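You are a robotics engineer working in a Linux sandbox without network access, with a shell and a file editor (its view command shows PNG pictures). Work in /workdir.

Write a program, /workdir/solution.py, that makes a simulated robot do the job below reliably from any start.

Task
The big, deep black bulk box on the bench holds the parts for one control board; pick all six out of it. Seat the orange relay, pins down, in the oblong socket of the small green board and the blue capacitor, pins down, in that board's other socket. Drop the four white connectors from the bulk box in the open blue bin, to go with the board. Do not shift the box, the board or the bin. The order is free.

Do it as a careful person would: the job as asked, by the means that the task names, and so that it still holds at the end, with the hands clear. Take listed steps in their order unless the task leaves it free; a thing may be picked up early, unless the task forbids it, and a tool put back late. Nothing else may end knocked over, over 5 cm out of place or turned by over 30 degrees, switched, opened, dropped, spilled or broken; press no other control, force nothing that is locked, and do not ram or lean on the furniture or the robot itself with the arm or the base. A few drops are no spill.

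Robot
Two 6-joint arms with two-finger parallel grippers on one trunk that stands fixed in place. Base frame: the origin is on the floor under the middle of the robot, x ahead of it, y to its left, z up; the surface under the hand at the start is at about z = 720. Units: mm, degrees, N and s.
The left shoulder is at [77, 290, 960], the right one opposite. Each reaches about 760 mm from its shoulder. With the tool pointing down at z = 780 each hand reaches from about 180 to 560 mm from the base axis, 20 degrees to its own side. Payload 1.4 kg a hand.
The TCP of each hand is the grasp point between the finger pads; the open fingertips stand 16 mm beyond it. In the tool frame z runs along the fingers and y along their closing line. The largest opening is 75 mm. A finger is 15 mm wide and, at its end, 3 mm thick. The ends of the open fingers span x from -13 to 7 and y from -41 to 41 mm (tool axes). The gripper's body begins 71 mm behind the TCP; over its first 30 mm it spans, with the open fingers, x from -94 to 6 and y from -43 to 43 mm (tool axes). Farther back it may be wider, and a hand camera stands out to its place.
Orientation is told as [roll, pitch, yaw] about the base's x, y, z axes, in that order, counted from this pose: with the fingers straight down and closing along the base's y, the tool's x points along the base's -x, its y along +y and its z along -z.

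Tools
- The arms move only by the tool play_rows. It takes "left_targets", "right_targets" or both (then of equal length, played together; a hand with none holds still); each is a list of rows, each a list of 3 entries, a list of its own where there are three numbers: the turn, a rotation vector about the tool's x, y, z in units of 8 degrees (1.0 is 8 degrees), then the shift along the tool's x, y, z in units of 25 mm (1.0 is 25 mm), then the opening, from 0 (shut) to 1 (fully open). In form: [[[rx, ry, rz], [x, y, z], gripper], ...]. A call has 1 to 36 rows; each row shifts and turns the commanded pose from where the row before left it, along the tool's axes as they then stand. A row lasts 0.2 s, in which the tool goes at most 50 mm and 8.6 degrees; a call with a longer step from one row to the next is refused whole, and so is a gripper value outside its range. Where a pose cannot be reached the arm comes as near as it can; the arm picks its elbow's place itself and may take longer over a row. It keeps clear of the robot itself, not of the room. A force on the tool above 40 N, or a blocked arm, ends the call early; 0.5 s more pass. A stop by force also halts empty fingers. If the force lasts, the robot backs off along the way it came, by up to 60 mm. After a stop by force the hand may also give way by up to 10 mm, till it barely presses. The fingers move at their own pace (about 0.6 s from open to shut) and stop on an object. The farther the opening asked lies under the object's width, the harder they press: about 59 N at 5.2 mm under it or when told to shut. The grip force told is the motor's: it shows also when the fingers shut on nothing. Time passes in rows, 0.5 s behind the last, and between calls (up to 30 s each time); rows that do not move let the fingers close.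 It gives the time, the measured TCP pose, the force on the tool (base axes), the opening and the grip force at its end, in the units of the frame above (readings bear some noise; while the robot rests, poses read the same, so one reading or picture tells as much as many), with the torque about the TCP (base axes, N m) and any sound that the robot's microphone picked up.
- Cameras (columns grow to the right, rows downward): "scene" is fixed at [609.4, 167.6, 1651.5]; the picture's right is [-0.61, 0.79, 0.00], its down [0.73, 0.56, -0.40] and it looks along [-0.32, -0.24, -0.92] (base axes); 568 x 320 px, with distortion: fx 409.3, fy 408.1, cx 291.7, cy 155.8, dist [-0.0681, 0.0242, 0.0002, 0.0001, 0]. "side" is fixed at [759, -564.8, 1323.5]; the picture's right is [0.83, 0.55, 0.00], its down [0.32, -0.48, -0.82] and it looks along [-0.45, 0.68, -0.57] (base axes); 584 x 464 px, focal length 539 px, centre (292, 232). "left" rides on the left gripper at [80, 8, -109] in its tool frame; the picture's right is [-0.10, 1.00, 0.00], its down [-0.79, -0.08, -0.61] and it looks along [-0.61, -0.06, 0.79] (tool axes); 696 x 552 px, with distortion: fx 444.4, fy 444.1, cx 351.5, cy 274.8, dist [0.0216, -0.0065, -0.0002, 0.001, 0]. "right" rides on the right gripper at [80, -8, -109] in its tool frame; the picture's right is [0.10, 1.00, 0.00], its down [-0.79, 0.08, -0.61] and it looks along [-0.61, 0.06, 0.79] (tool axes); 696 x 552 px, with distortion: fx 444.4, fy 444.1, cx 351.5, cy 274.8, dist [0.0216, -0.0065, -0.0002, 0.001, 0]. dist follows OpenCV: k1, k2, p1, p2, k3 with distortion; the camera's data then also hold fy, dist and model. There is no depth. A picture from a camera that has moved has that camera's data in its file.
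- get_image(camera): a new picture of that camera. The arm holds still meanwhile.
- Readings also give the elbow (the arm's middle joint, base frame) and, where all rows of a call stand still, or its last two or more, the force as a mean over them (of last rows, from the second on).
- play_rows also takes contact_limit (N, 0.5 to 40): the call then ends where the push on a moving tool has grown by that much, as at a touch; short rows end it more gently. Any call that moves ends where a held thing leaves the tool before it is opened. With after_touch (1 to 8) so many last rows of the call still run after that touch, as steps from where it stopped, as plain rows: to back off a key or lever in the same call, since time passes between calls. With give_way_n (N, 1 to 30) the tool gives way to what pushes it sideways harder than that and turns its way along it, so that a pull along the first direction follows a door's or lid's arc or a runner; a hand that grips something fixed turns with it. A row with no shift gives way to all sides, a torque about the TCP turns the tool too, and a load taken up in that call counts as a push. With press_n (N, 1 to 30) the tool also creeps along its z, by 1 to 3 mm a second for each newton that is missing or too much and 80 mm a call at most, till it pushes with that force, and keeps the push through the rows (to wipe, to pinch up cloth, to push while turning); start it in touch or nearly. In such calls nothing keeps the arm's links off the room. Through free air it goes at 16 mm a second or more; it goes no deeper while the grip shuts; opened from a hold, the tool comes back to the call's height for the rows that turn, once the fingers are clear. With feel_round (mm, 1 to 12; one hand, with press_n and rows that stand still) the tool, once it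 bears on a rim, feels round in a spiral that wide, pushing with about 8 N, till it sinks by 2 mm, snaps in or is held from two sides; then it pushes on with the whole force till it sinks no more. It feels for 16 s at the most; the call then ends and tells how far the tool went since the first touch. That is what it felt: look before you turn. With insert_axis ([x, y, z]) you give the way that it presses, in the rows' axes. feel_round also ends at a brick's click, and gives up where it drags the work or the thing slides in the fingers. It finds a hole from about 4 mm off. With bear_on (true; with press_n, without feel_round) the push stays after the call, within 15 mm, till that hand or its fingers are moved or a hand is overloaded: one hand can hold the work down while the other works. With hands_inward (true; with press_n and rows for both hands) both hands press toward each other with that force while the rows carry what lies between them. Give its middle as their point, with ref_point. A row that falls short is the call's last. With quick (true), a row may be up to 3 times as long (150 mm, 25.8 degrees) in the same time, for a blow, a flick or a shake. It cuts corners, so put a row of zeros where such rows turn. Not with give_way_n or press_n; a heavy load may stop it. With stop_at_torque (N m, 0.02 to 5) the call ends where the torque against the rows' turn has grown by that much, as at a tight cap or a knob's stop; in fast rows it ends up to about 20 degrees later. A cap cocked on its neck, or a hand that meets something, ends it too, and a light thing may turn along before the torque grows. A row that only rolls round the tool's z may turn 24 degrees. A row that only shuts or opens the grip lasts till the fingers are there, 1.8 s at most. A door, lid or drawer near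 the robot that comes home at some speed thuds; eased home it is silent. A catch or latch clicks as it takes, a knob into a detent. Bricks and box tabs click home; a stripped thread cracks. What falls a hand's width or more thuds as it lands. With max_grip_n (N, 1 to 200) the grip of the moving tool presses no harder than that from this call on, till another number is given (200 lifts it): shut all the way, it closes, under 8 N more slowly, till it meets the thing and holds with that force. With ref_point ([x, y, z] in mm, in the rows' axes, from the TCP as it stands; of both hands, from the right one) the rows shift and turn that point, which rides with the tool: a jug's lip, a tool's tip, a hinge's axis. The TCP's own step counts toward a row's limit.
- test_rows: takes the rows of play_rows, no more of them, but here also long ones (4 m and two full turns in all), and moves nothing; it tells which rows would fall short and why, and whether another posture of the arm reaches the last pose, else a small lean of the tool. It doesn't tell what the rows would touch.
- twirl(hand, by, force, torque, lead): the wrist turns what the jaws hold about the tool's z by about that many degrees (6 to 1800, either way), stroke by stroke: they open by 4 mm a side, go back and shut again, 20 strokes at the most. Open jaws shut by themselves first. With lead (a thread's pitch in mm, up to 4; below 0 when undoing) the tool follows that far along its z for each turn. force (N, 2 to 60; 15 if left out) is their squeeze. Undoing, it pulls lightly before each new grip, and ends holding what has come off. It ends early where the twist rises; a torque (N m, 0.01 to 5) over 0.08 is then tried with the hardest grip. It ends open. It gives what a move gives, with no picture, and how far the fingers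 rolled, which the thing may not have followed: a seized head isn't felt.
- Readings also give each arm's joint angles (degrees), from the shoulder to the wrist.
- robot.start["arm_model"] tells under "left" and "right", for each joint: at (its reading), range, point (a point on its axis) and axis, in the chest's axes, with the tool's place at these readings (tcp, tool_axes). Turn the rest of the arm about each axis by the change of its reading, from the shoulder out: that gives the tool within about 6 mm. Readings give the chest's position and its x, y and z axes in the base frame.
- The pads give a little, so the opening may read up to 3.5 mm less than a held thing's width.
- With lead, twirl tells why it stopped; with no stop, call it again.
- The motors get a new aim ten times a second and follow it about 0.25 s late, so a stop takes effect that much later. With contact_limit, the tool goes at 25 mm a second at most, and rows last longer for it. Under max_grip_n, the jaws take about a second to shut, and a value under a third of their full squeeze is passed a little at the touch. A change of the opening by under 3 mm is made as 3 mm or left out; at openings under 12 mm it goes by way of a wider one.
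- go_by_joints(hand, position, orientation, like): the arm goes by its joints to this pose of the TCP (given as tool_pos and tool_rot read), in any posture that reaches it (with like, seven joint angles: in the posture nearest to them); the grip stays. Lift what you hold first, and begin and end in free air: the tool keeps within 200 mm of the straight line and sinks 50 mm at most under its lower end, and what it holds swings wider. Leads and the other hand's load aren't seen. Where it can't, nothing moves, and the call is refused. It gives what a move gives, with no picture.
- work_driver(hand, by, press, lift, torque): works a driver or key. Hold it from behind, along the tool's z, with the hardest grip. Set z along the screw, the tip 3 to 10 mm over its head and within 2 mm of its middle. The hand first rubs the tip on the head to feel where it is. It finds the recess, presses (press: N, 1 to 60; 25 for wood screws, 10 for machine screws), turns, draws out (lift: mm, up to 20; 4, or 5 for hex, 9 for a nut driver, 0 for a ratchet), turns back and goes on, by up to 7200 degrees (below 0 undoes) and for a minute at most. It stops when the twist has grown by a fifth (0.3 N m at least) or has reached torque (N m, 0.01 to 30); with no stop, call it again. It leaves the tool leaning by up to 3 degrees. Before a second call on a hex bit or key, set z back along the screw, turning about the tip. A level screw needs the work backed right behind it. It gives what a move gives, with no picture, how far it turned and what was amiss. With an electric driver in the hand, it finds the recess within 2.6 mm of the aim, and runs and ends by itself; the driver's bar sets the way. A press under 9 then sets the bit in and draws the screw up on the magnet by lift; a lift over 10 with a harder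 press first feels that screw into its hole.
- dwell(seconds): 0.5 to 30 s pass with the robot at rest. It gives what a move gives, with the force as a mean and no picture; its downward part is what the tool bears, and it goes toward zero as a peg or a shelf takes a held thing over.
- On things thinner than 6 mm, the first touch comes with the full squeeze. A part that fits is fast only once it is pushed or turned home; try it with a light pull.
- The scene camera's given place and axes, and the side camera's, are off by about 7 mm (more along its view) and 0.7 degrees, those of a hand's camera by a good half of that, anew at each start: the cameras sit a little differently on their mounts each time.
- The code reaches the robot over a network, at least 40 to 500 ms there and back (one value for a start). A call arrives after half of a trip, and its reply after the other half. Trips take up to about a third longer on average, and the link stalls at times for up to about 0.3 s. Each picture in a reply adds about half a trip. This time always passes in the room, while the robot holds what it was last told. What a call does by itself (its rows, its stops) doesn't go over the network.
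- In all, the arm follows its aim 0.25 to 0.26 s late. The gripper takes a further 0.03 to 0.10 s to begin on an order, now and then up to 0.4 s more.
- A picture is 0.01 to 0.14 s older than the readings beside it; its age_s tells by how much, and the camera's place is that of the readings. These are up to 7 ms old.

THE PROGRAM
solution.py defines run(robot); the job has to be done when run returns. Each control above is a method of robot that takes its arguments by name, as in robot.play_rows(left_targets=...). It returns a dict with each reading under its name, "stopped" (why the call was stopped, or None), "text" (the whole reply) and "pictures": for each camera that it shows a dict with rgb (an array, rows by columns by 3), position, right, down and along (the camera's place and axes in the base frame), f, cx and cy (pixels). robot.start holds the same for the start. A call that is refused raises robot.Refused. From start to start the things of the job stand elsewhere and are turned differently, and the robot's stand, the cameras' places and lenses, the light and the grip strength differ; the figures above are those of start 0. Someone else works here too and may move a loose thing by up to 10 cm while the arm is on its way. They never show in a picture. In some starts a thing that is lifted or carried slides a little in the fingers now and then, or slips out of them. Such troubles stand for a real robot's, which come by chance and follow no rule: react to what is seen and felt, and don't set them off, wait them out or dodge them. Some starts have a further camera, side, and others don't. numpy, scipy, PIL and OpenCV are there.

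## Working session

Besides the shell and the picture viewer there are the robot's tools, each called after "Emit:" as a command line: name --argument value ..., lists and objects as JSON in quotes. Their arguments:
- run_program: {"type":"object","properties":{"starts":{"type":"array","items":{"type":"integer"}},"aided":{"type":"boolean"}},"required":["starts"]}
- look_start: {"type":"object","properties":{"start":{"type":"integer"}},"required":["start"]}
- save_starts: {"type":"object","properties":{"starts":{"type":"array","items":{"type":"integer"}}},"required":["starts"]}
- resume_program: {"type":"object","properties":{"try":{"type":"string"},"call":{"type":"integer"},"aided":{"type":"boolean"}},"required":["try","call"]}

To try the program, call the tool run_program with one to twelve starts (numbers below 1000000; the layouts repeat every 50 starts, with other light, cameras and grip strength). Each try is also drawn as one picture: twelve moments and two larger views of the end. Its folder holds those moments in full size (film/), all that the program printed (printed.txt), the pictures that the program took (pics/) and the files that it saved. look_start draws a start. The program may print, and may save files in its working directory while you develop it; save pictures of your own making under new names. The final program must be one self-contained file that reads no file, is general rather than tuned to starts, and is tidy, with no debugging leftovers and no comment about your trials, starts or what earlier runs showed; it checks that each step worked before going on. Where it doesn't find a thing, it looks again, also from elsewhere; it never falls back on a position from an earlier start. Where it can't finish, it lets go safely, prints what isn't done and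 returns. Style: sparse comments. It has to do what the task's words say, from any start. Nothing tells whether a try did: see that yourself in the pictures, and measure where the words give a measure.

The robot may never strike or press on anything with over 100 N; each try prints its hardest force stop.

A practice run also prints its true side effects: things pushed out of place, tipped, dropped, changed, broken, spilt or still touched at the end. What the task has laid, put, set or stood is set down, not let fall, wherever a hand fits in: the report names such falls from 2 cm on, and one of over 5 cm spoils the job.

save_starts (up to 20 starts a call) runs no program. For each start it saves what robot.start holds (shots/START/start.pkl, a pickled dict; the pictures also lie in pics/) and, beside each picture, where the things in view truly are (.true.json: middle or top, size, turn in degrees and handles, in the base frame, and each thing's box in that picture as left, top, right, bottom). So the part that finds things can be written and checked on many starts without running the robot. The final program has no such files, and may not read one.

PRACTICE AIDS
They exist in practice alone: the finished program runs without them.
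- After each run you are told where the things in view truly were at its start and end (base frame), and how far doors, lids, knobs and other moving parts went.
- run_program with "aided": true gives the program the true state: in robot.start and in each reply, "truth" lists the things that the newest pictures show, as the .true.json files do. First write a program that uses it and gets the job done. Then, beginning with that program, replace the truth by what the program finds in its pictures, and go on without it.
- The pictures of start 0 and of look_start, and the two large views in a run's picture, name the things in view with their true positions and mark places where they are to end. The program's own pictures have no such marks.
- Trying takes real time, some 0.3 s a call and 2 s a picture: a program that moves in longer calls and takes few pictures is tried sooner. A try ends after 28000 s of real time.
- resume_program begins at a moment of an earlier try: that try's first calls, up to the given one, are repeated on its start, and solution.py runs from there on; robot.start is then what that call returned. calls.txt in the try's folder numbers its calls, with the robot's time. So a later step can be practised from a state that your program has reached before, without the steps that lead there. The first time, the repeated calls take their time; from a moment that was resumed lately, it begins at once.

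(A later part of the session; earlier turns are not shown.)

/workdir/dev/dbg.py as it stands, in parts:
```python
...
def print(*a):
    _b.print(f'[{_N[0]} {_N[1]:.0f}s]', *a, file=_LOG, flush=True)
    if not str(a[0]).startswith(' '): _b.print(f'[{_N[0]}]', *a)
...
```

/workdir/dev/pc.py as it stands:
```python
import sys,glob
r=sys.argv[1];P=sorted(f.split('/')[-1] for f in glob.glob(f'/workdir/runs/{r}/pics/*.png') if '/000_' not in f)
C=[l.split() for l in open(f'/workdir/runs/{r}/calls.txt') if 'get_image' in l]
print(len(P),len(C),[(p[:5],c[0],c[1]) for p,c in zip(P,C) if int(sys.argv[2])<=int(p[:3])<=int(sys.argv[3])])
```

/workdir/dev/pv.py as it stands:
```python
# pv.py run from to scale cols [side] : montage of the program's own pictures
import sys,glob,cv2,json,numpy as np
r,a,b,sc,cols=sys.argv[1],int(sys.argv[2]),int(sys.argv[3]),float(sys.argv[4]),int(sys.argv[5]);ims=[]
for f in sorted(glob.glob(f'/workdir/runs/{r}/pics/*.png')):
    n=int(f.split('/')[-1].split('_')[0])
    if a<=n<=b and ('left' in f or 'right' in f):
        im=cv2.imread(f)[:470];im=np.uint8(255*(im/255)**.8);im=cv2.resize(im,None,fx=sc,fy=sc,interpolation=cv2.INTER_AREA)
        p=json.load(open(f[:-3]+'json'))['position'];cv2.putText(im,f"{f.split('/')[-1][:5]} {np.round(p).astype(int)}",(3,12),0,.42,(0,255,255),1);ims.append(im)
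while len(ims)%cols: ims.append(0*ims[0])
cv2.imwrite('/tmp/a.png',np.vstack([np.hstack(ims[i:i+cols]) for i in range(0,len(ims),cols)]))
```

View /tmp/a.png

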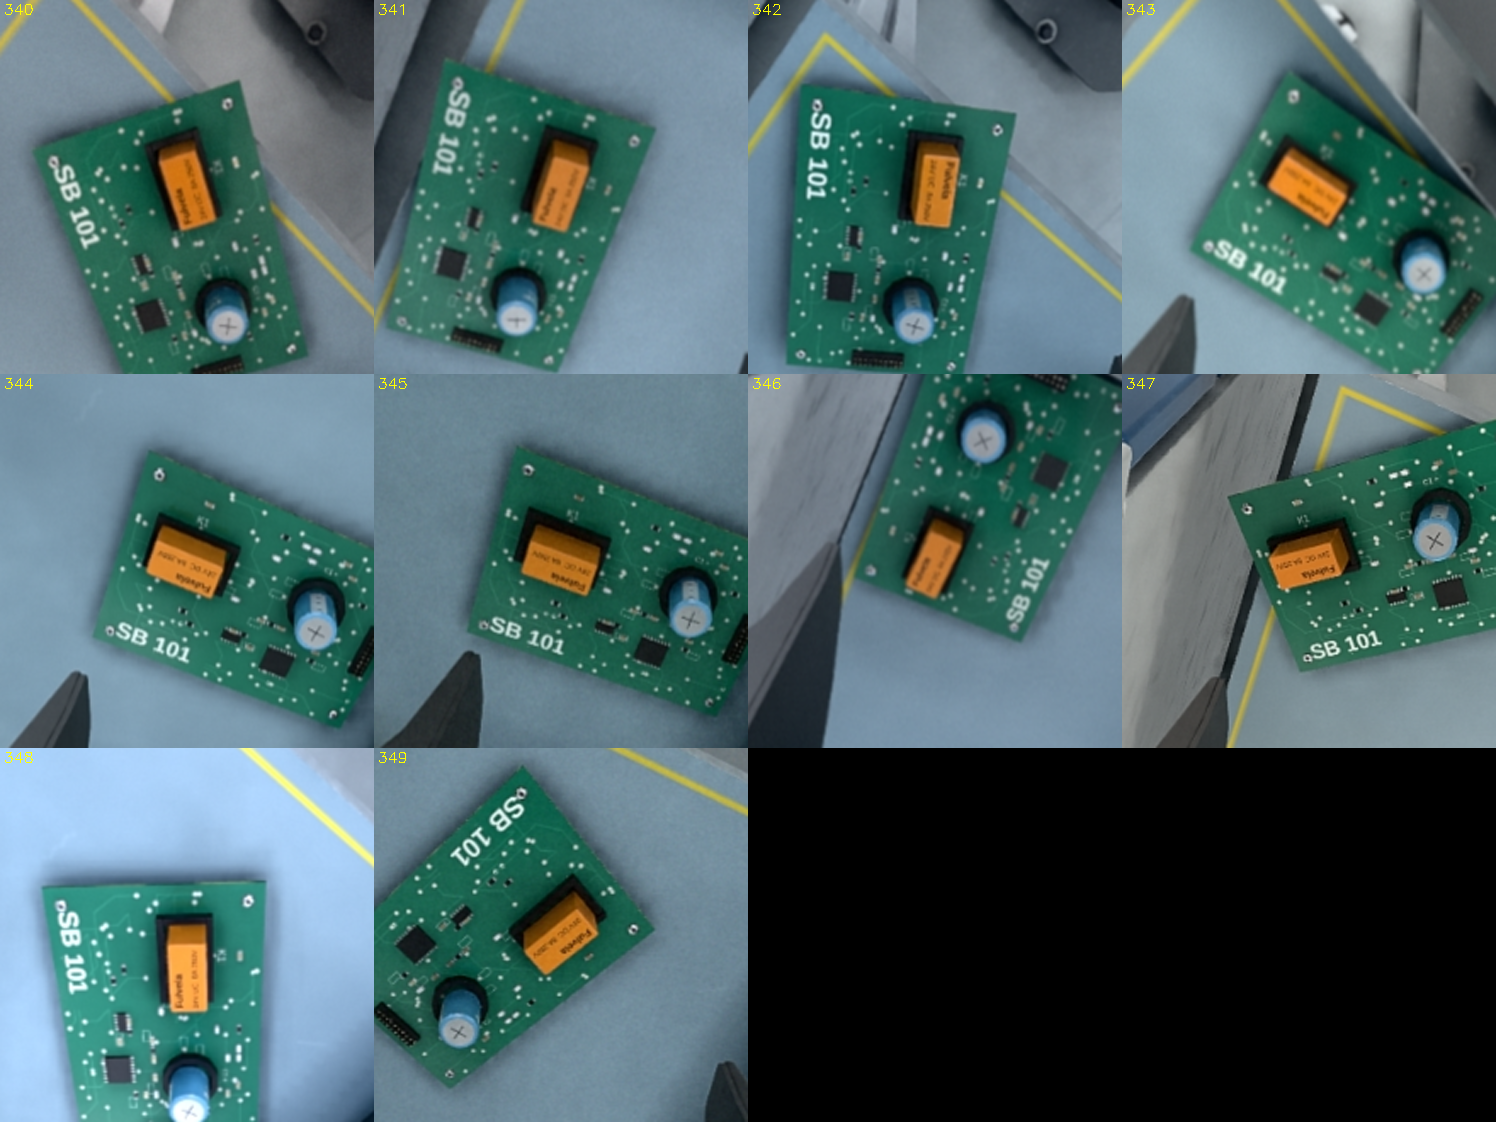

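Emit:
run_program --starts '[400,401,402,403,404,405,406,407,408,409,410,411]'

```text
start 400: the program ran to its end; ended at 470 s after 253 calls; force stops 0; side effects: none; picture: runs/042_start400/film.png
truly, at the start (base frame, mm): orange relay middle [360.0, 55.0, 736.0], turned -90.0 degrees; green board relay socket top [333.0, -103.0, 728.0], turned -129.0 degrees; blue capacitor middle [420.0, 55.0, 738.0], turned -90.0 degrees; green board capacitor socket top [296.0, -150.0, 728.0], turned -129.0 degrees; white connector middle [420.0, 150.0, 732.0], turned -70.0 degrees; blue parts bin middle [595.0, -40.0, 745.0], turned -90.0 degrees; white connector middle [425.0, 110.0, 732.0], turned -20.0 degrees; white connector middle [365.0, 150.0, 732.0], turned -90.0 degrees; white connector middle [360.0, 110.0, 732.0], turned -45.0 degrees; black bulk box middle [380.0, 110.0, 762.0], turned 0.0 degrees; green control board middle [302.0, -123.0, 727.0], turned -129.0 degrees; parts scale tare button middle [554.0, 235.0, 739.0], slid to -0.0 (shut 0.0, open 2.0); board brush middle [560.0, 130.0, 736.0], turned 0.0 degrees; job card middle [400.0, 450.0, 720.0], turned -90.0 degrees; flux remover spray button middle [670.0, 135.0, 862.0], slid to -0.0 (shut 0.0, open 3.0); parts scale middle [640.0, 290.0, 729.0], turned -90.0 degrees
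truly, at the end (base frame, mm): orange relay middle [333.0, -104.0, 740.0], turned -129.0 degrees; green board relay socket top [333.0, -103.0, 728.0], turned -129.0 degrees; blue capacitor middle [295.0, -150.0, 742.0], turned -113.0 degrees; green board capacitor socket top [296.0, -150.0, 728.0], turned -129.0 degrees; white connector middle [622.0, -66.0, 731.0], turned 131.0 degrees; blue parts bin middle [595.0, -40.0, 745.0], turned -90.0 degrees; white connector middle [584.0, 29.0, 731.0], turned 162.0 degrees; white connector middle [599.0, -101.0, 731.0], turned -68.0 degrees; white connector middle [585.0, -61.0, 733.0], turned 71.0 degrees; job card middle [400.0, 450.0, 720.0], turned -90.0 degrees; green control board middle [302.0, -123.0, 727.0], turned -129.0 degrees; blue wiping cloth middle [482.0, -592.0, 801.0], its own corners [[359.0, -466.0, 801.0], [355.0, -705.0, 802.0], [596.0, -712.0, 801.0], [601.0, -473.0, 801.0]], 100% lying open; black bulk box middle [380.0, 108.0, 762.0], turned 0.0 degrees; parts scale tare button middle [554.0, 235.0, 739.0], slid to -0.0 (shut 0.0, open 2.0); blue ink pad middle [400.0, 600.0, 726.0], turned -90.0 degrees; sponge middle [580.0, -210.0, 736.0]
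truly, parts that move: parts scale tare button slides from 0 (shut) to 2 (open) mm: -0 at the start, -0 to -0 on the way, -0 at the end; flux remover spray button slides from 0 (shut) to 3 (open) mm: -0 at the start, -0 to -0 on the way, -0 at the end; print button slides from 0 (shut) to 3 (open) mm: -0 at the start, -0 to -0 on the way, -0 at the end; label printer switch turns from 0 (shut) to 60 (open) degrees: 0 at the start, 0 to 0 on the way, 0 at the end; top cabinet drawer slides from 0 (shut) to 420 (open) mm: 0 at the start, 0 to 0 on the way, 0 at the end

start 401: the program ran to its end; ended at 482 s after 220 calls; force stops 0; side effects: none; picture: runs/042_start401/film.png
truly, at the start (base frame, mm): orange relay middle [360.0, 55.0, 736.0], turned -90.0 degrees; green board relay socket top [375.0, -125.0, 728.0], turned -15.0 degrees; blue capacitor middle [420.0, 55.0, 738.0], turned -90.0 degrees; green board capacitor socket top [433.0, -141.0, 728.0], turned -15.0 degrees; white connector middle [420.0, 150.0, 732.0], turned -70.0 degrees; blue parts bin middle [595.0, -40.0, 745.0], turned -90.0 degrees; white connector middle [425.0, 110.0, 732.0], turned -20.0 degrees; white connector middle [365.0, 150.0, 732.0], turned -90.0 degrees; white connector middle [360.0, 110.0, 732.0], turned -45.0 degrees; black bulk box middle [380.0, 110.0, 762.0], turned 0.0 degrees; green control board middle [406.0, -146.0, 727.0], turned -15.0 degrees; board brush middle [560.0, 130.0, 736.0], turned 0.0 degrees; parts scale tare button middle [554.0, 235.0, 739.0], slid to -0.0 (shut 0.0, open 2.0); flux remover spray button middle [670.0, 135.0, 862.0], slid to -0.0 (shut 0.0, open 3.0); flux remover can middle [670.0, 135.0, 785.0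], turned -90.0 degrees; job card middle [400.0, 450.0, 720.0], turned -90.0 degrees
truly, at the end (base frame, mm): orange relay middle [376.0, -125.0, 740.0], turned 165.0 degrees; green board relay socket top [375.0, -125.0, 728.0], turned -15.0 degrees; blue capacitor middle [433.0, -141.0, 742.0], turned 52.0 degrees; green board capacitor socket top [433.0, -141.0, 728.0], turned -15.0 degrees; white connector middle [634.0, -55.0, 732.0], turned 121.0 degrees; blue parts bin middle [595.0, -40.0, 745.0], turned -90.0 degrees; white connector middle [586.0, -24.0, 732.0], turned 115.0 degrees; white connector middle [586.0, -96.0, 733.0], turned 2.0 degrees; white connector middle [599.0, -50.0, 731.0], turned -18.0 degrees; job card middle [400.0, 450.0, 720.0], turned -90.0 degrees; green control board middle [406.0, -146.0, 727.0], turned -15.0 degrees; blue wiping cloth middle [482.0, -592.0, 801.0], its own corners [[360.0, -466.0, 801.0], [355.0, -705.0, 802.0], [597.0, -712.0, 801.0], [601.0, -473.0, 801.0]], 100% lying open; parts scale tare button middle [554.0, 235.0, 739.0], slid to -0.0 (shut 0.0, open 2.0); black bulk box middle [380.0, 110.0, 762.0], turned 0.0 degrees; sponge middle [580.0, -210.0, 736.0]; parts scale middle [640.0, 290.0, 729.0], turned -90.0 degrees
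truly, parts that move: parts scale tare button slides from 0 (shut) to 2 (open) mm: -0 at the start, -0 to -0 on the way, -0 at the end; flux remover spray button slides from 0 (shut) to 3 (open) mm: -0 at the start, -0 to -0 on the way, -0 at the end; print button slides from 0 (shut) to 3 (open) mm: -0 at the start, -0 to -0 on the way, -0 at the end; label printer switch turns from 0 (shut) to 60 (open) degrees: 0 at the start, 0 to 0 on the way, 0 at the end

start 402: the program ran to its end; ended at 473 s after 215 calls; force stops 0; side effects: none; picture: runs/042_start402/film.png
truly, at the start (base frame, mm): orange relay middle [360.0, 55.0, 736.0], turned -90.0 degrees; green board relay socket top [439.0, -152.0, 728.0], turned 144.0 degrees; blue capacitor middle [420.0, 55.0, 738.0], turned -90.0 degrees; green board capacitor socket top [391.0, -117.0, 728.0], turned 144.0 degrees; white connector middle [420.0, 150.0, 732.0], turned -70.0 degrees; blue parts bin middle [595.0, -40.0, 745.0], turned -90.0 degrees; white connector middle [425.0, 110.0, 732.0], turned -20.0 degrees; white connector middle [365.0, 150.0, 732.0], turned -90.0 degrees; white connector middle [360.0, 110.0, 732.0], turned -45.0 degrees; black bulk box middle [380.0, 110.0, 762.0], turned 0.0 degrees; green control board middle [418.0, -122.0, 727.0], turned 144.0 degrees; board brush middle [560.0, 130.0, 736.0], turned 0.0 degrees; job card middle [400.0, 450.0, 720.0], turned -90.0 degrees; flux remover spray button middle [670.0, 135.0, 862.0], slid to -0.0 (shut 0.0, open 3.0); sponge middle [580.0, -210.0, 736.0]; parts scale middle [640.0, 290.0, 729.0], turned -90.0 degrees
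truly, at the end (base frame, mm): orange relay middle [437.0, -152.0, 740.0], turned 144.0 degrees; green board relay socket top [439.0, -152.0, 728.0], turned 144.0 degrees; blue capacitor middle [390.0, -116.0, 742.0], turned 94.0 degrees; green board capacitor socket top [390.0, -117.0, 728.0], turned 144.0 degrees; white connector middle [623.0, -50.0, 731.0], turned 139.0 degrees; blue parts bin middle [595.0, -40.0, 745.0], turned -90.0 degrees; white connector middle [539.0, -83.0, 731.0], turned 3.0 degrees; white connector middle [579.0, -90.0, 732.0], turned -89.0 degrees; white connector middle [580.0, -69.0, 733.0], turned 97.0 degrees; job card middle [400.0, 450.0, 720.0], turned -90.0 degrees; blue wiping cloth middle [482.0, -592.0, 801.0], its own corners [[359.0, -466.0, 801.0], [355.0, -705.0, 802.0], [596.0, -712.0, 801.0], [601.0, -473.0, 801.0]], 100% lying open; black bulk box middle [380.0, 110.0, 762.0], turned 0.0 degrees; parts scale tare button middle [554.0, 235.0, 739.0], slid to -0.0 (shut 0.0, open 2.0); green control board middle [417.0, -122.0, 727.0], turned 144.0 degrees; blue ink pad middle [400.0, 600.0, 726.0], turned -90.0 degrees; sponge middle [580.0, -210.0, 736.0]
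truly, parts that move: flux remover spray button slides from 0 (shut) to 3 (open) mm: -0 at the start, -0 to -0 on the way, -0 at the end; print button slides from 0 (shut) to 3 (open) mm: -0 at the start, -0 to -0 on the way, -0 at the end; parts scale tare button slides from 0 (shut) to 2 (open) mm: -0 at the start, -0 to -0 on the way, -0 at the end; label printer switch turns from 0 (shut) to 60 (open) degrees: 0 at the start, 0 to 0 on the way, 0 at the end; top cabinet drawer slides from 0 (shut) to 420 (open) mm: 0 at the start, 0 to 0 on the way, 0 at the end

start 403: the program ran to its end; ended at 527 s after 268 calls; force stops 0; side effects: none; picture: runs/042_start403/film.png
truly, at the start (base frame, mm): orange relay middle [410.0, 55.0, 736.0], turned -90.0 degrees; green board relay socket top [407.0, -194.0, 728.0], turned -114.0 degrees; blue capacitor middle [470.0, 55.0, 738.0], turned -90.0 degrees; green board capacitor socket top [383.0, -249.0, 728.0], turned -114.0 degrees; white connector middle [470.0, 150.0, 732.0], turned -70.0 degrees; blue parts bin middle [645.0, -40.0, 745.0], turned -90.0 degrees; white connector middle [475.0, 110.0, 732.0], turned -20.0 degrees; white connector middle [415.0, 150.0, 732.0], turned -90.0 degrees; white connector middle [410.0, 110.0, 732.0], turned -45.0 degrees; black bulk box middle [430.0, 110.0, 762.0], turned 0.0 degrees; green control board middle [382.0, -221.0, 727.0], turned -114.0 degrees; board brush middle [610.0, 130.0, 736.0], turned 0.0 degrees; parts scale tare button middle [604.0, 235.0, 739.0], slid to -0.0 (shut 0.0, open 2.0); sponge middle [630.0, -210.0, 736.0]; flux remover spray button middle [720.0, 135.0, 862.0], slid to -0.0 (shut 0.0, open 3.0); job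 card middle [450.0, 450.0, 720.0], turned -90.0 degrees
truly, at the end (base frame, mm): orange relay middle [406.0, -194.0, 740.0], turned -113.0 degrees; green board relay socket top [407.0, -194.0, 728.0], turned -114.0 degrees; blue capacitor middle [381.0, -249.0, 742.0], turned -125.0 degrees; green board capacitor socket top [383.0, -249.0, 728.0], turned -114.0 degrees; white connector middle [650.0, -123.0, 732.0], turned 146.0 degrees; blue parts bin middle [645.0, -40.0, 745.0], turned -90.0 degrees; white connector middle [622.0, -90.0, 733.0], turned -156.0 degrees; white connector middle [659.0, -103.0, 732.0], turned -123.0 degrees; white connector middle [672.0, -88.0, 731.0], turned 150.0 degrees; green control board middle [382.0, -221.0, 727.0], turned -114.0 degrees; job card middle [450.0, 450.0, 720.0], turned -90.0 degrees; black bulk box middle [430.0, 110.0, 762.0], turned 0.0 degrees; blue wiping cloth middle [532.0, -592.0, 801.0], its own corners [[410.0, -466.0, 801.0], [405.0, -705.0, 802.0], [647.0, -712.0, 801.0], [651.0, -473.0, 801.0]], 100% lying open; blue ink pad middle [450.0, 600.0, 726.0], turned -90.0 degrees; parts scale tare button middle [604.0, 235.0, 739.0], slid to -0.0 (shut 0.0, open 2.0); sponge middle [630.0, -210.0, 736.0]
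truly, parts that move: parts scale tare button slides from 0 (shut) to 2 (open) mm: -0 at the start, -0 to -0 on the way, -0 at the end; flux remover spray button slides from 0 (shut) to 3 (open) mm: -0 at the start, -0 to -0 on the way, -0 at the end; print button slides from 0 (shut) to 3 (open) mm: -0 at the start, -0 to -0 on the way, -0 at the end; label printer switch turns from 0 (shut) to 60 (open) degrees: 0 at the start, 0 to 0 on the way, 0 at the end

start 404: the program ran to its end; ended at 337 s after 180 calls; force stops 0; side effects: none; picture: runs/042_start404/film.png
truly, at the start (base frame, mm): orange relay middle [310.0, 5.0, 736.0], turned -90.0 degrees; green board relay socket top [363.0, -240.0, 728.0], turned -127.0 degrees; blue capacitor middle [370.0, 5.0, 738.0], turned -90.0 degrees; green board capacitor socket top [326.0, -288.0, 728.0], turned -127.0 degrees; white connector middle [370.0, 100.0, 732.0], turned -70.0 degrees; blue parts bin middle [545.0, -90.0, 745.0], turned -90.0 degrees; white connector middle [375.0, 60.0, 732.0], turned -20.0 degrees; white connector middle [315.0, 100.0, 732.0], turned -90.0 degrees; white connector middle [310.0, 60.0, 732.0], turned -45.0 degrees; green control board middle [332.0, -261.0, 727.0], turned -127.0 degrees; black bulk box middle [330.0, 60.0, 762.0], turned 0.0 degrees; sponge middle [530.0, -260.0, 736.0]; board brush middle [510.0, 80.0, 736.0], turned 0.0 degrees; parts scale tare button middle [504.0, 185.0, 739.0], slid to -0.0 (shut 0.0, open 2.0); flux remover spray button middle [620.0, 85.0, 862.0], slid to -0.0 (shut 0.0, open 3.0); tub lid middle [700.0, -260.0, 776.0], turned -90.0 degrees
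truly, at the end (base frame, mm): orange relay middle [363.0, -240.0, 740.0], turned -127.0 degrees; green board relay socket top [363.0, -240.0, 728.0], turned -127.0 degrees; blue capacitor middle [326.0, -288.0, 742.0], turned -167.0 degrees; green board capacitor socket top [326.0, -288.0, 728.0], turned -127.0 degrees; white connector middle [574.0, -162.0, 732.0], turned -92.0 degrees; blue parts bin middle [545.0, -90.0, 745.0], turned -90.0 degrees; white connector middle [530.0, -101.0, 732.0], turned -105.0 degrees; white connector middle [527.0, -147.0, 731.0], turned -119.0 degrees; white connector middle [535.0, -70.0, 732.0], turned 124.0 degrees; job card middle [350.0, 400.0, 720.0], turned -90.0 degrees; green control board middle [332.0, -261.0, 727.0], turned -127.0 degrees; blue ink pad middle [350.0, 550.0, 726.0], turned -90.0 degrees; sponge middle [530.0, -260.0, 736.0]; parts scale tare button middle [504.0, 185.0, 739.0], slid to -0.0 (shut 0.0, open 2.0); blue wiping cloth middle [432.0, -642.0, 801.0], its own corners [[309.0, -516.0, 801.0], [305.0, -755.0, 802.0], [546.0, -762.0, 801.0], [551.0, -523.0, 801.0]], 100% lying open; parts scale middle [590.0, 240.0, 729.0], turned -90.0 degrees
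truly, parts that move: parts scale tare button slides from 0 (shut) to 2 (open) mm: -0 at the start, -0 to -0 on the way, -0 at the end; flux remover spray button slides from 0 (shut) to 3 (open) mm: -0 at the start, -0 to -0 on the way, -0 at the end; print button slides from 0 (shut) to 3 (open) mm: -0 at the start, -0 to -0 on the way, -0 at the end; label printer switch turns from 0 (shut) to 60 (open) degrees: 0 at the start, 0 to 0 on the way, 0 at the end

start 405: the program ran to its end; ended at 453 s after 230 calls; force stops 0; side effects: none; picture: runs/042_start405/film.png
truly, at the start (base frame, mm): orange relay middle [310.0, 105.0, 736.0], turned -90.0 degrees; green board relay socket top [354.0, -151.0, 728.0], turned -3.0 degrees; blue capacitor middle [370.0, 105.0, 738.0], turned -90.0 degrees; green board capacitor socket top [414.0, -154.0, 728.0], turned -3.0 degrees; white connector middle [370.0, 200.0, 732.0], turned -70.0 degrees; blue parts bin middle [545.0, 10.0, 745.0], turned -90.0 degrees; white connector middle [375.0, 160.0, 732.0], turned -20.0 degrees; white connector middle [315.0, 200.0, 732.0], turned -90.0 degrees; white connector middle [310.0, 160.0, 732.0], turned -45.0 degrees; green control board middle [388.0, -165.0, 727.0], turned -3.0 degrees; black bulk box middle [330.0, 160.0, 762.0], turned 0.0 degrees; sponge middle [530.0, -160.0, 736.0]; parts scale tare button middle [504.0, 285.0, 739.0], slid to -0.0 (shut 0.0, open 2.0); board brush middle [510.0, 180.0, 736.0], turned 0.0 degrees; flux remover spray button middle [620.0, 185.0, 862.0], slid to -0.0 (shut 0.0, open 3.0); job card middle [350.0, 500.0, 720.0], turned -90.0 degrees
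truly, at the end (base frame, mm): orange relay middle [353.0, -152.0, 740.0], turned -3.0 degrees; green board relay socket top [354.0, -151.0, 728.0], turned -3.0 degrees; blue capacitor middle [413.0, -155.0, 742.0], turned -17.0 degrees; green board capacitor socket top [414.0, -155.0, 728.0], turned -3.0 degrees; white connector middle [535.0, 48.0, 732.0], turned 82.0 degrees; blue parts bin middle [545.0, 10.0, 745.0], turned -90.0 degrees; white connector middle [511.0, 6.0, 732.0], turned -73.0 degrees; white connector middle [550.0, -51.0, 731.0], turned -57.0 degrees; white connector middle [550.0, 33.0, 733.0], turned 12.0 degrees; blue wiping cloth middle [432.0, -542.0, 801.0], its own corners [[309.0, -416.0, 801.0], [305.0, -655.0, 802.0], [546.0, -662.0, 801.0], [551.0, -423.0, 801.0]], 100% lying open; parts scale tare button middle [504.0, 285.0, 739.0], slid to -0.0 (shut 0.0, open 2.0); job card middle [350.0, 500.0, 720.0], turned -90.0 degrees; black bulk box middle [330.0, 160.0, 762.0], turned 0.0 degrees; green control board middle [388.0, -165.0, 727.0], turned -3.0 degrees; board brush middle [510.0, 180.0, 736.0], turned 0.0 degrees; flux remover spray button middle [620.0, 185.0, 862.0], slid to -0.0 (shut 0.0, open 3.0)
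truly, parts that move: parts scale tare button slides from 0 (shut) to 2 (open) mm: -0 at the start, -0 to -0 on the way, -0 at the end; flux remover spray button slides from 0 (shut) to 3 (open) mm: -0 at the start, -0 to -0 on the way, -0 at the end; top cabinet drawer slides from 0 (shut) to 420 (open) mm: 0 at the start, 0 to 0 on the way, 0 at the end; print button slides from 0 (shut) to 3 (open) mm: -0 at the start, -0 to -0 on the way, -0 at the end; label printer switch turns from 0 (shut) to 60 (open) degrees: 0 at the start, 0 to 0 on the way, 0 at the end

start 406: the program ran to its end; ended at 408 s after 225 calls; force stops 0; side effects: none; picture: runs/042_start406/film.png
truly, at the start (base frame, mm): orange relay middle [410.0, 55.0, 736.0], turned -90.0 degrees; green board relay socket top [475.0, -136.0, 728.0], turned 177.0 degrees; blue capacitor middle [470.0, 55.0, 738.0], turned -90.0 degrees; green board capacitor socket top [415.0, -133.0, 728.0], turned 177.0 degrees; white connector middle [470.0, 150.0, 732.0], turned -70.0 degrees; blue parts bin middle [645.0, -40.0, 745.0], turned -90.0 degrees; white connector middle [475.0, 110.0, 732.0], turned -20.0 degrees; white connector middle [415.0, 150.0, 732.0], turned -90.0 degrees; white connector middle [410.0, 110.0, 732.0], turned -45.0 degrees; black bulk box middle [430.0, 110.0, 762.0], turned 0.0 degrees; green control board middle [441.0, -122.0, 727.0], turned 177.0 degrees; parts scale tare button middle [604.0, 235.0, 739.0], slid to -0.0 (shut 0.0, open 2.0); board brush middle [610.0, 130.0, 736.0], turned 0.0 degrees; job card middle [450.0, 450.0, 720.0], turned -90.0 degrees; flux remover spray button middle [720.0, 135.0, 862.0], slid to -0.0 (shut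 0.0, open 3.0); sponge middle [630.0, -210.0, 736.0]
truly, at the end (base frame, mm): orange relay middle [475.0, -135.0, 740.0], turned 177.0 degrees; green board relay socket top [475.0, -136.0, 728.0], turned 177.0 degrees; blue capacitor middle [416.0, -132.0, 742.0], turned 175.0 degrees; green board capacitor socket top [415.0, -133.0, 728.0], turned 177.0 degrees; white connector middle [594.0, -113.0, 731.0], turned -59.0 degrees; blue parts bin middle [645.0, -40.0, 745.0], turned -90.0 degrees; white connector middle [675.0, -42.0, 731.0], turned -130.0 degrees; white connector middle [667.0, -113.0, 731.0], turned -125.0 degrees; white connector middle [675.0, -93.0, 731.0], turned -16.0 degrees; job card middle [450.0, 450.0, 720.0], turned -90.0 degrees; black bulk box middle [430.0, 110.0, 762.0], turned 0.0 degrees; green control board middle [441.0, -122.0, 727.0], turned 177.0 degrees; blue wiping cloth middle [532.0, -592.0, 801.0], its own corners [[409.0, -466.0, 801.0], [405.0, -705.0, 802.0], [646.0, -712.0, 801.0], [651.0, -473.0, 801.0]], 100% lying open; blue ink pad middle [450.0, 600.0, 726.0], turned -90.0 degrees; parts scale tare button middle [604.0, 235.0, 739.0], slid to -0.0 (shut 0.0, open 2.0); sponge middle [630.0, -210.0, 736.0]
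truly, parts that move: parts scale tare button slides from 0 (shut) to 2 (open) mm: -0 at the start, -0 to -0 on the way, -0 at the end; flux remover spray button slides from 0 (shut) to 3 (open) mm: -0 at the start, -0 to -0 on the way, -0 at the end; print button slides from 0 (shut) to 3 (open) mm: -0 at the start, -0 to -0 on the way, -0 at the end; label printer switch turns from 0 (shut) to 60 (open) degrees: 0 at the start, 0 to 0 on the way, 0 at the end

start 407: the program ran to its end; ended at 378 s after 184 calls; force stops 0; side effects: none; picture: runs/042_start407/film.png
truly, at the start (base frame, mm): orange relay middle [310.0, 55.0, 736.0], turned -90.0 degrees; green board relay socket top [318.0, -149.0, 728.0], turned 150.0 degrees; blue capacitor middle [370.0, 55.0, 738.0], turned -90.0 degrees; green board capacitor socket top [265.0, -119.0, 728.0], turned 150.0 degrees; white connector middle [370.0, 150.0, 732.0], turned -70.0 degrees; blue parts bin middle [545.0, -40.0, 745.0], turned -90.0 degrees; white connector middle [375.0, 110.0, 732.0], turned -20.0 degrees; white connector middle [315.0, 150.0, 732.0], turned -90.0 degrees; white connector middle [310.0, 110.0, 732.0], turned -45.0 degrees; green control board middle [293.0, -121.0, 727.0], turned 150.0 degrees; black bulk box middle [330.0, 110.0, 762.0], turned 0.0 degrees; parts scale tare button middle [504.0, 235.0, 739.0], slid to -0.0 (shut 0.0, open 2.0); sponge middle [530.0, -210.0, 736.0]; flux remover spray button middle [620.0, 135.0, 862.0], slid to -0.0 (shut 0.0, open 3.0); board brush middle [510.0, 130.0, 736.0], turned 0.0 degrees; job card middle [350.0, 450.0, 720.0], turned -90.0 degrees
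truly, at the end (base frame, mm): orange relay middle [317.0, -148.0, 740.0], turned 150.0 degrees; green board relay socket top [318.0, -149.0, 728.0], turned 150.0 degrees; blue capacitor middle [266.0, -118.0, 742.0], turned 147.0 degrees; green board capacitor socket top [265.0, -119.0, 728.0], turned 150.0 degrees; white connector middle [546.0, -105.0, 731.0], turned -124.0 degrees; blue parts bin middle [545.0, -40.0, 745.0], turned -90.0 degrees; white connector middle [528.0, 20.0, 732.0], turned -92.0 degrees; white connector middle [545.0, -74.0, 731.0], turned -116.0 degrees; white connector middle [533.0, -41.0, 732.0], turned 52.0 degrees; job card middle [350.0, 450.0, 720.0], turned -90.0 degrees; parts scale tare button middle [504.0, 235.0, 739.0], slid to -0.0 (shut 0.0, open 2.0); blue wiping cloth middle [432.0, -592.0, 801.0], its own corners [[309.0, -466.0, 801.0], [305.0, -705.0, 802.0], [546.0, -712.0, 801.0], [551.0, -473.0, 801.0]], 100% lying open; black bulk box middle [330.0, 110.0, 762.0], turned 0.0 degrees; sponge middle [530.0, -210.0, 736.0]; green control board middle [293.0, -121.0, 727.0], turned 150.0 degrees; blue ink pad middle [350.0, 600.0, 726.0], turned -90.0 degrees
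truly, parts that move: parts scale tare button slides from 0 (shut) to 2 (open) mm: -0 at the start, -0 to -0 on the way, -0 at the end; flux remover spray button slides from 0 (shut) to 3 (open) mm: -0 at the start, -0 to -0 on the way, -0 at the end; print button slides from 0 (shut) to 3 (open) mm: -0 at the start, -0 to -0 on the way, -0 at the end; label printer switch turns from 0 (shut) to 60 (open) degrees: 0 at the start, 0 to 0 on the way, 0 at the end

start 408: the program ran to its end; ended at 571 s after 288 calls; force stops 0; side effects: none; picture: runs/042_start408/film.png
truly, at the start (base frame, mm): orange relay middle [360.0, 105.0, 736.0], turned -90.0 degrees; green board relay socket top [393.0, -209.0, 728.0], turned 96.0 degrees; blue capacitor middle [420.0, 105.0, 738.0], turned -90.0 degrees; green board capacitor socket top [386.0, -150.0, 728.0], turned 96.0 degrees; white connector middle [420.0, 200.0, 732.0], turned -70.0 degrees; blue parts bin middle [595.0, 10.0, 745.0], turned -90.0 degrees; white connector middle [425.0, 160.0, 732.0], turned -20.0 degrees; white connector middle [365.0, 200.0, 732.0], turned -90.0 degrees; white connector middle [360.0, 160.0, 732.0], turned -45.0 degrees; green control board middle [401.0, -173.0, 727.0], turned 96.0 degrees; black bulk box middle [380.0, 160.0, 762.0], turned 0.0 degrees; sponge middle [580.0, -160.0, 736.0]; parts scale tare button middle [554.0, 285.0, 739.0], slid to -0.0 (shut 0.0, open 2.0); board brush middle [560.0, 180.0, 736.0], turned 0.0 degrees; flux remover spray button middle [670.0, 185.0, 862.0], slid to -0.0 (shut 0.0, open 3.0); job card middle [400.0, 500.0, 720.0], turned -90.0 degrees
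truly, at the end (base frame, mm): orange relay middle [392.0, -210.0, 737.0], turned -84.0 degrees; green board relay socket top [392.0, -210.0, 725.0], turned 96.0 degrees; blue capacitor middle [384.0, -152.0, 742.0], turned -147.0 degrees; green board capacitor socket top [386.0, -150.0, 728.0], turned 96.0 degrees; white connector middle [553.0, -2.0, 733.0], turned -15.0 degrees; blue parts bin middle [595.0, 10.0, 745.0], turned -90.0 degrees; white connector middle [597.0, 10.0, 732.0], turned 158.0 degrees; white connector middle [599.0, -26.0, 732.0], turned 65.0 degrees; white connector middle [602.0, -66.0, 732.0], turned 71.0 degrees; blue wiping cloth middle [482.0, -542.0, 801.0], its own corners [[359.0, -416.0, 801.0], [355.0, -655.0, 802.0], [596.0, -662.0, 801.0], [601.0, -423.0, 801.0]], 100% lying open; job card middle [400.0, 500.0, 720.0], turned -90.0 degrees; black bulk box middle [380.0, 160.0, 762.0], turned 0.0 degrees; green control board middle [400.0, -174.0, 727.0], turned 96.0 degrees; parts scale tare button middle [554.0, 285.0, 739.0], slid to -0.0 (shut 0.0, open 2.0); board brush middle [560.0, 180.0, 736.0], turned 0.0 degrees; top cabinet drawer middle [474.0, -540.0, 670.0], slid to 0.0 (shut 0.0, open 420.0)
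truly, parts that move: parts scale tare button slides from 0 (shut) to 2 (open) mm: -0 at the start, -0 to -0 on the way, -0 at the end; flux remover spray button slides from 0 (shut) to 3 (open) mm: -0 at the start, -0 to -0 on the way, -0 at the end; top cabinet drawer slides from 0 (shut) to 420 (open) mm: 0 at the start, 0 to 0 on the way, 0 at the end; print button slides from 0 (shut) to 3 (open) mm: -0 at the start, -0 to -0 on the way, -0 at the end; label printer switch turns from 0 (shut) to 60 (open) degrees: 0 at the start, 0 to 0 on the way, 0 at the end

start 409: the program ran to its end; ended at 356 s after 193 calls; force stops 0; side effects: none; picture: runs/042_start409/film.png
truly, at the start (base frame, mm): orange relay middle [360.0, 55.0, 736.0], turned -90.0 degrees; green board relay socket top [426.0, -258.0, 728.0], turned 139.0 degrees; blue capacitor middle [420.0, 55.0, 738.0], turned -90.0 degrees; green board capacitor socket top [380.0, -219.0, 728.0], turned 139.0 degrees; white connector middle [420.0, 150.0, 732.0], turned -70.0 degrees; blue parts bin middle [595.0, -40.0, 745.0], turned -90.0 degrees; white connector middle [425.0, 110.0, 732.0], turned -20.0 degrees; white connector middle [365.0, 150.0, 732.0], turned -90.0 degrees; white connector middle [360.0, 110.0, 732.0], turned -45.0 degrees; green control board middle [407.0, -226.0, 727.0], turned 139.0 degrees; black bulk box middle [380.0, 110.0, 762.0], turned 0.0 degrees; sponge middle [580.0, -210.0, 736.0]; board brush middle [560.0, 130.0, 736.0], turned 0.0 degrees; parts scale tare button middle [554.0, 235.0, 739.0], slid to -0.0 (shut 0.0, open 2.0); flux remover spray button middle [670.0, 135.0, 862.0], slid to -0.0 (shut 0.0, open 3.0); job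 card middle [400.0, 450.0, 720.0], turned -90.0 degrees
truly, at the end (base frame, mm): orange relay middle [426.0, -261.0, 737.0], turned -41.0 degrees; green board relay socket top [426.0, -259.0, 725.0], turned 140.0 degrees; blue capacitor middle [380.0, -222.0, 742.0], turned 86.0 degrees; green board capacitor socket top [380.0, -220.0, 728.0], turned 140.0 degrees; white connector middle [628.0, -110.0, 733.0], turned -169.0 degrees; blue parts bin middle [595.0, -40.0, 745.0], turned -90.0 degrees; white connector middle [591.0, -24.0, 731.0], turned 46.0 degrees; white connector middle [587.0, -97.0, 732.0], turned -115.0 degrees; white connector middle [588.0, -71.0, 731.0], turned -125.0 degrees; job card middle [400.0, 450.0, 720.0], turned -90.0 degrees; green control board middle [407.0, -227.0, 727.0], turned 140.0 degrees; black bulk box middle [380.0, 110.0, 762.0], turned 0.0 degrees; blue wiping cloth middle [482.0, -592.0, 801.0], its own corners [[359.0, -466.0, 801.0], [355.0, -705.0, 802.0], [596.0, -712.0, 801.0], [601.0, -473.0, 801.0]], 100% lying open; parts scale tare button middle [554.0, 235.0, 739.0], slid to -0.0 (shut 0.0, open 2.0); blue ink pad middle [400.0, 600.0, 726.0], turned -90.0 degrees; sponge middle [580.0, -210.0, 736.0]
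truly, parts that move: parts scale tare button slides from 0 (shut) to 2 (open) mm: -0 at the start, -0 to -0 on the way, -0 at the end; flux remover spray button slides from 0 (shut) to 3 (open) mm: -0 at the start, -0 to -0 on the way, -0 at the end; top cabinet drawer slides from 0 (shut) to 420 (open) mm: 0 at the start, 0 to 0 on the way, 0 at the end; print button slides from 0 (shut) to 3 (open) mm: -0 at the start, -0 to -0 on the way, -0 at the end; label printer switch turns from 0 (shut) to 60 (open) degrees: 0 at the start, 0 to 0 on the way, 0 at the end

start 410: the program ran to its end; ended at 472 s after 233 calls; force stops 0; side effects: none; picture: runs/042_start410/film.png
truly, at the start (base frame, mm): orange relay middle [360.0, 55.0, 736.0], turned -90.0 degrees; green board relay socket top [415.0, -122.0, 728.0], turned -168.0 degrees; blue capacitor middle [420.0, 55.0, 738.0], turned -90.0 degrees; green board capacitor socket top [356.0, -134.0, 728.0], turned -168.0 degrees; white connector middle [420.0, 150.0, 732.0], turned -70.0 degrees; blue parts bin middle [595.0, -40.0, 745.0], turned -90.0 degrees; white connector middle [425.0, 110.0, 732.0], turned -20.0 degrees; white connector middle [365.0, 150.0, 732.0], turned -90.0 degrees; white connector middle [360.0, 110.0, 732.0], turned -45.0 degrees; black bulk box middle [380.0, 110.0, 762.0], turned 0.0 degrees; green control board middle [378.0, -117.0, 727.0], turned -168.0 degrees; parts scale tare button middle [554.0, 235.0, 739.0], slid to -0.0 (shut 0.0, open 2.0); board brush middle [560.0, 130.0, 736.0], turned 0.0 degrees; flux remover spray button middle [670.0, 135.0, 862.0], slid to -0.0 (shut 0.0, open 3.0); flux remover can middle [670.0, 135.0,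 785.0], turned -90.0 degrees; job card middle [400.0, 450.0, 720.0], turned -90.0 degrees
truly, at the end (base frame, mm): orange relay middle [415.0, -121.0, 740.0], turned -168.0 degrees; green board relay socket top [415.0, -122.0, 728.0], turned -168.0 degrees; blue capacitor middle [357.0, -134.0, 742.0], turned 61.0 degrees; green board capacitor socket top [356.0, -134.0, 728.0], turned -168.0 degrees; white connector middle [582.0, -12.0, 732.0], turned -56.0 degrees; blue parts bin middle [595.0, -40.0, 745.0], turned -90.0 degrees; white connector middle [608.0, -83.0, 732.0], turned -149.0 degrees; white connector middle [595.0, -98.0, 732.0], turned -23.0 degrees; white connector middle [618.0, -54.0, 731.0], turned -42.0 degrees; job card middle [400.0, 450.0, 720.0], turned -90.0 degrees; blue wiping cloth middle [482.0, -592.0, 801.0], its own corners [[359.0, -466.0, 801.0], [355.0, -705.0, 802.0], [596.0, -712.0, 801.0], [601.0, -473.0, 801.0]], 100% lying open; parts scale tare button middle [554.0, 235.0, 739.0], slid to -0.0 (shut 0.0, open 2.0); black bulk box middle [380.0, 110.0, 762.0], turned 0.0 degrees; green control board middle [378.0, -117.0, 727.0], turned -168.0 degrees; blue ink pad middle [400.0, 600.0, 726.0], turned -90.0 degrees; sponge middle [580.0, -210.0, 736.0]
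truly, parts that move: parts scale tare button slides from 0 (shut) to 2 (open) mm: -0 at the start, -0 to -0 on the way, -0 at the end; flux remover spray button slides from 0 (shut) to 3 (open) mm: -0 at the start, -0 to -0 on the way, -0 at the end; print button slides from 0 (shut) to 3 (open) mm: -0 at the start, -0 to -0 on the way, -0 at the end; label printer switch turns from 0 (shut) to 60 (open) degrees: 0 at the start, 0 to 0 on the way, 0 at the end; top cabinet drawer slides from 0 (shut) to 420 (open) mm: 0 at the start, 0 to 0 on the way, 0 at the end

start 411: the program ran to its end; ended at 460 s after 255 calls; force stops 0; side effects: none; picture: runs/042_start411/film.png
truly, at the start (base frame, mm): orange relay middle [310.0, 105.0, 736.0], turned -90.0 degrees; green board relay socket top [287.0, -162.0, 728.0], turned 85.0 degrees; blue capacitor middle [370.0, 105.0, 738.0], turned -90.0 degrees; green board capacitor socket top [292.0, -102.0, 728.0], turned 85.0 degrees; white connector middle [370.0, 200.0, 732.0], turned -70.0 degrees; blue parts bin middle [545.0, 10.0, 745.0], turned -90.0 degrees; white connector middle [375.0, 160.0, 732.0], turned -20.0 degrees; white connector middle [315.0, 200.0, 732.0], turned -90.0 degrees; white connector middle [310.0, 160.0, 732.0], turned -45.0 degrees; green control board middle [302.0, -128.0, 727.0], turned 85.0 degrees; black bulk box middle [330.0, 160.0, 762.0], turned 0.0 degrees; parts scale tare button middle [504.0, 285.0, 739.0], slid to -0.0 (shut 0.0, open 2.0); board brush middle [510.0, 180.0, 736.0], turned 0.0 degrees; flux remover spray button middle [620.0, 185.0, 862.0], slid to -0.0 (shut 0.0, open 3.0); sponge middle [530.0, -160.0, 736.0]; flux remover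 can middle [620.0, 185.0, 785.0], turned -90.0 degrees
truly, at the end (base frame, mm): orange relay middle [286.0, -161.0, 740.0], turned -95.0 degrees; green board relay socket top [287.0, -162.0, 728.0], turned 85.0 degrees; blue capacitor middle [293.0, -103.0, 742.0], turned 111.0 degrees; green board capacitor socket top [292.0, -102.0, 728.0], turned 85.0 degrees; white connector middle [599.0, 23.0, 733.0], turned 18.0 degrees; blue parts bin middle [545.0, 10.0, 745.0], turned -90.0 degrees; white connector middle [534.0, -29.0, 732.0], turned 163.0 degrees; white connector middle [535.0, -10.0, 732.0], turned -35.0 degrees; white connector middle [545.0, 26.0, 731.0], turned 86.0 degrees; blue wiping cloth middle [432.0, -542.0, 801.0], its own corners [[310.0, -416.0, 801.0], [305.0, -655.0, 802.0], [547.0, -662.0, 801.0], [551.0, -423.0, 801.0]], 100% lying open; parts scale tare button middle [504.0, 285.0, 739.0], slid to -0.0 (shut 0.0, open 2.0); job card middle [350.0, 500.0, 720.0], turned -90.0 degrees; black bulk box middle [330.0, 160.0, 762.0], turned 0.0 degrees; green control board middle [302.0, -128.0, 727.0], turned 85.0 degrees; board brush middle [510.0, 180.0, 736.0], turned 0.0 degrees; flux remover spray button middle [620.0, 185.0, 862.0], slid to -0.0 (shut 0.0, open 3.0)
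truly, parts that move: parts scale tare button slides from 0 (shut) to 2 (open) mm: -0 at the start, -0 to -0 on the way, -0 at the end; flux remover spray button slides from 0 (shut) to 3 (open) mm: -0 at the start, -0 to -0 on the way, -0 at the end; print button slides from 0 (shut) to 3 (open) mm: -0 at the start, -0 to -0 on the way, -0 at the end; label printer switch turns from 0 (shut) to 60 (open) degrees: 0 at the start, 0 to 0 on the way, 0 at the end; top cabinet drawer slides from 0 (shut) to 420 (open) mm: 0 at the start, 0 to 0 on the way, 0 at the end
```

```bash
cd /workdir/dev; cat ../runs/042_*/printed.txt; ls ../runs/042_start400/pics/*.png | wc -l; python3 pv.py 042_start400 1 60 0.27 8; cp /tmp/a.png /tmp/b.png; python3 pv.py 042_start400 61 200 0.27 8
```

```text
100
```

View /tmp/b.png

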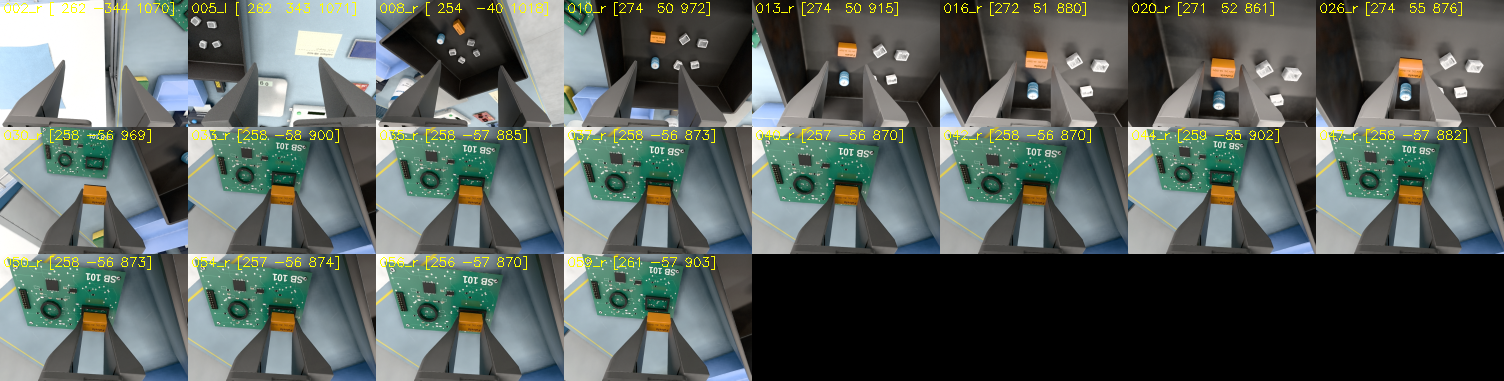

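View /tmp/a.png

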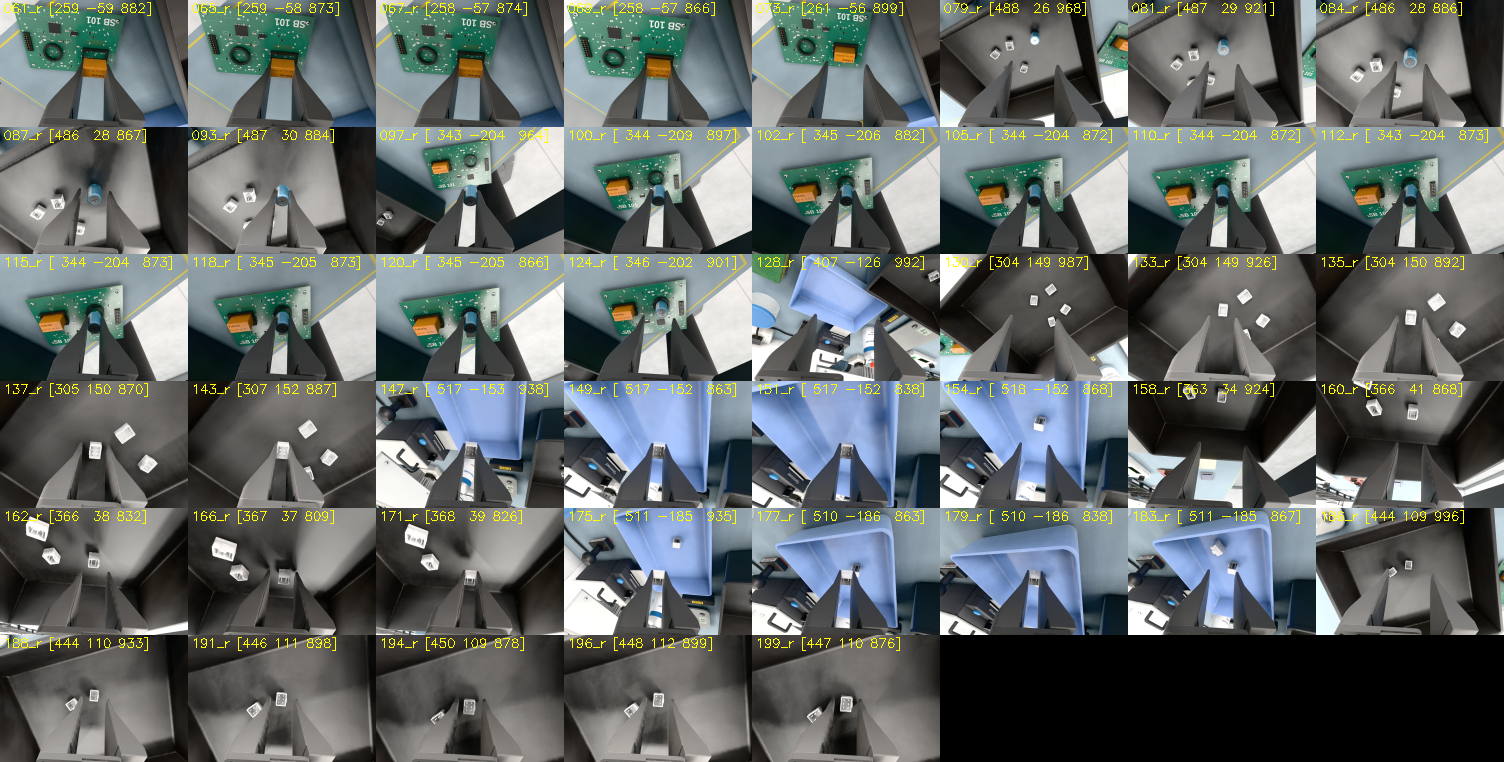

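```bash
cd /workdir/dev; ls ../runs/042_start400/film; python3 - <<'E'
import cv2,glob,numpy as np
F=sorted(glob.glob('/workdir/runs/042_start400/film/*.png'))
ims=[cv2.imread(f) for f in F]
print([i.shape for i in ims][:3])
cv2.imwrite('/tmp/b.png',np.vstack([np.hstack([cv2.resize(i,(400,225)) for i in ims[k:k+4]]) for k in (0,4,8)]))
E
python3 pc.py 042_start400 125 260
```

```text
00_0s.png
01_28s.png
02_53s.png
03_74s.png
04_101s.png
05_134s.png
06_170s.png
07_215s.png
08_271s.png
09_319s.png
10_401s.png
11_470s.png
[(400, 640, 3), (400, 640, 3), (400, 640, 3)]
96 96 [('128_r', '104', '180.8'), ('130_r', '106', '189.4'), ('133_r', '108', '192.1'), ('135_r', '110', '194.9'), ('137_r', '112', '197.6'), ('143_r', '117', '205.6'), ('147_r', '120', '215.1'), ('149_r', '122', '218.8'), ('151_r', '124', '221.4'), ('154_r', '127', '225.6'), ('158_r', '130', '233.8'), ('160_r', '132', '236.8'), ('162_r', '134', '239.8'), ('166_r', '137', '245.5'), ('171_r', '142', '254.3'), ('175_r', '145', '260.7'), ('177_r', '147', '264.4'), ('179_r', '149', '267.0'), ('183_r', '152', '271.2'), ('186_r', '155', '280.3'), ('188_r', '157', '283.4'), ('191_r', '159', '286.5'), ('194_r', '162', '291.6'), ('196_r', '164', '294.2'), ('199_r', '167', '299.5'), ('205_r', '172', '307.7'), ('210_r', '176', '319.8'), ('212_r', '178', '323.5'), ('214_r', '180', '326.1'), ('217_r', '183', '330.3'), ('222_l', '187', '342.1'), ('224_l', '189', '345.7'), ('226_l', '191', '349.8'), ('228_l', '193', '352.7'), ('230_l', '195', '355.4'), ('233_l', '197', '358.8'), ('235_l', '199', '361.2'), ('238_l', '202', '366.6'), ('243_l', '207', '374.8'), ('247_l', '210', '382.0'), ('249_l', '212', '386.1'), ('251_l', '214', '388.7'), ('254_l', '217', '393.3'), ('259_r', '221', '406.2')]
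```

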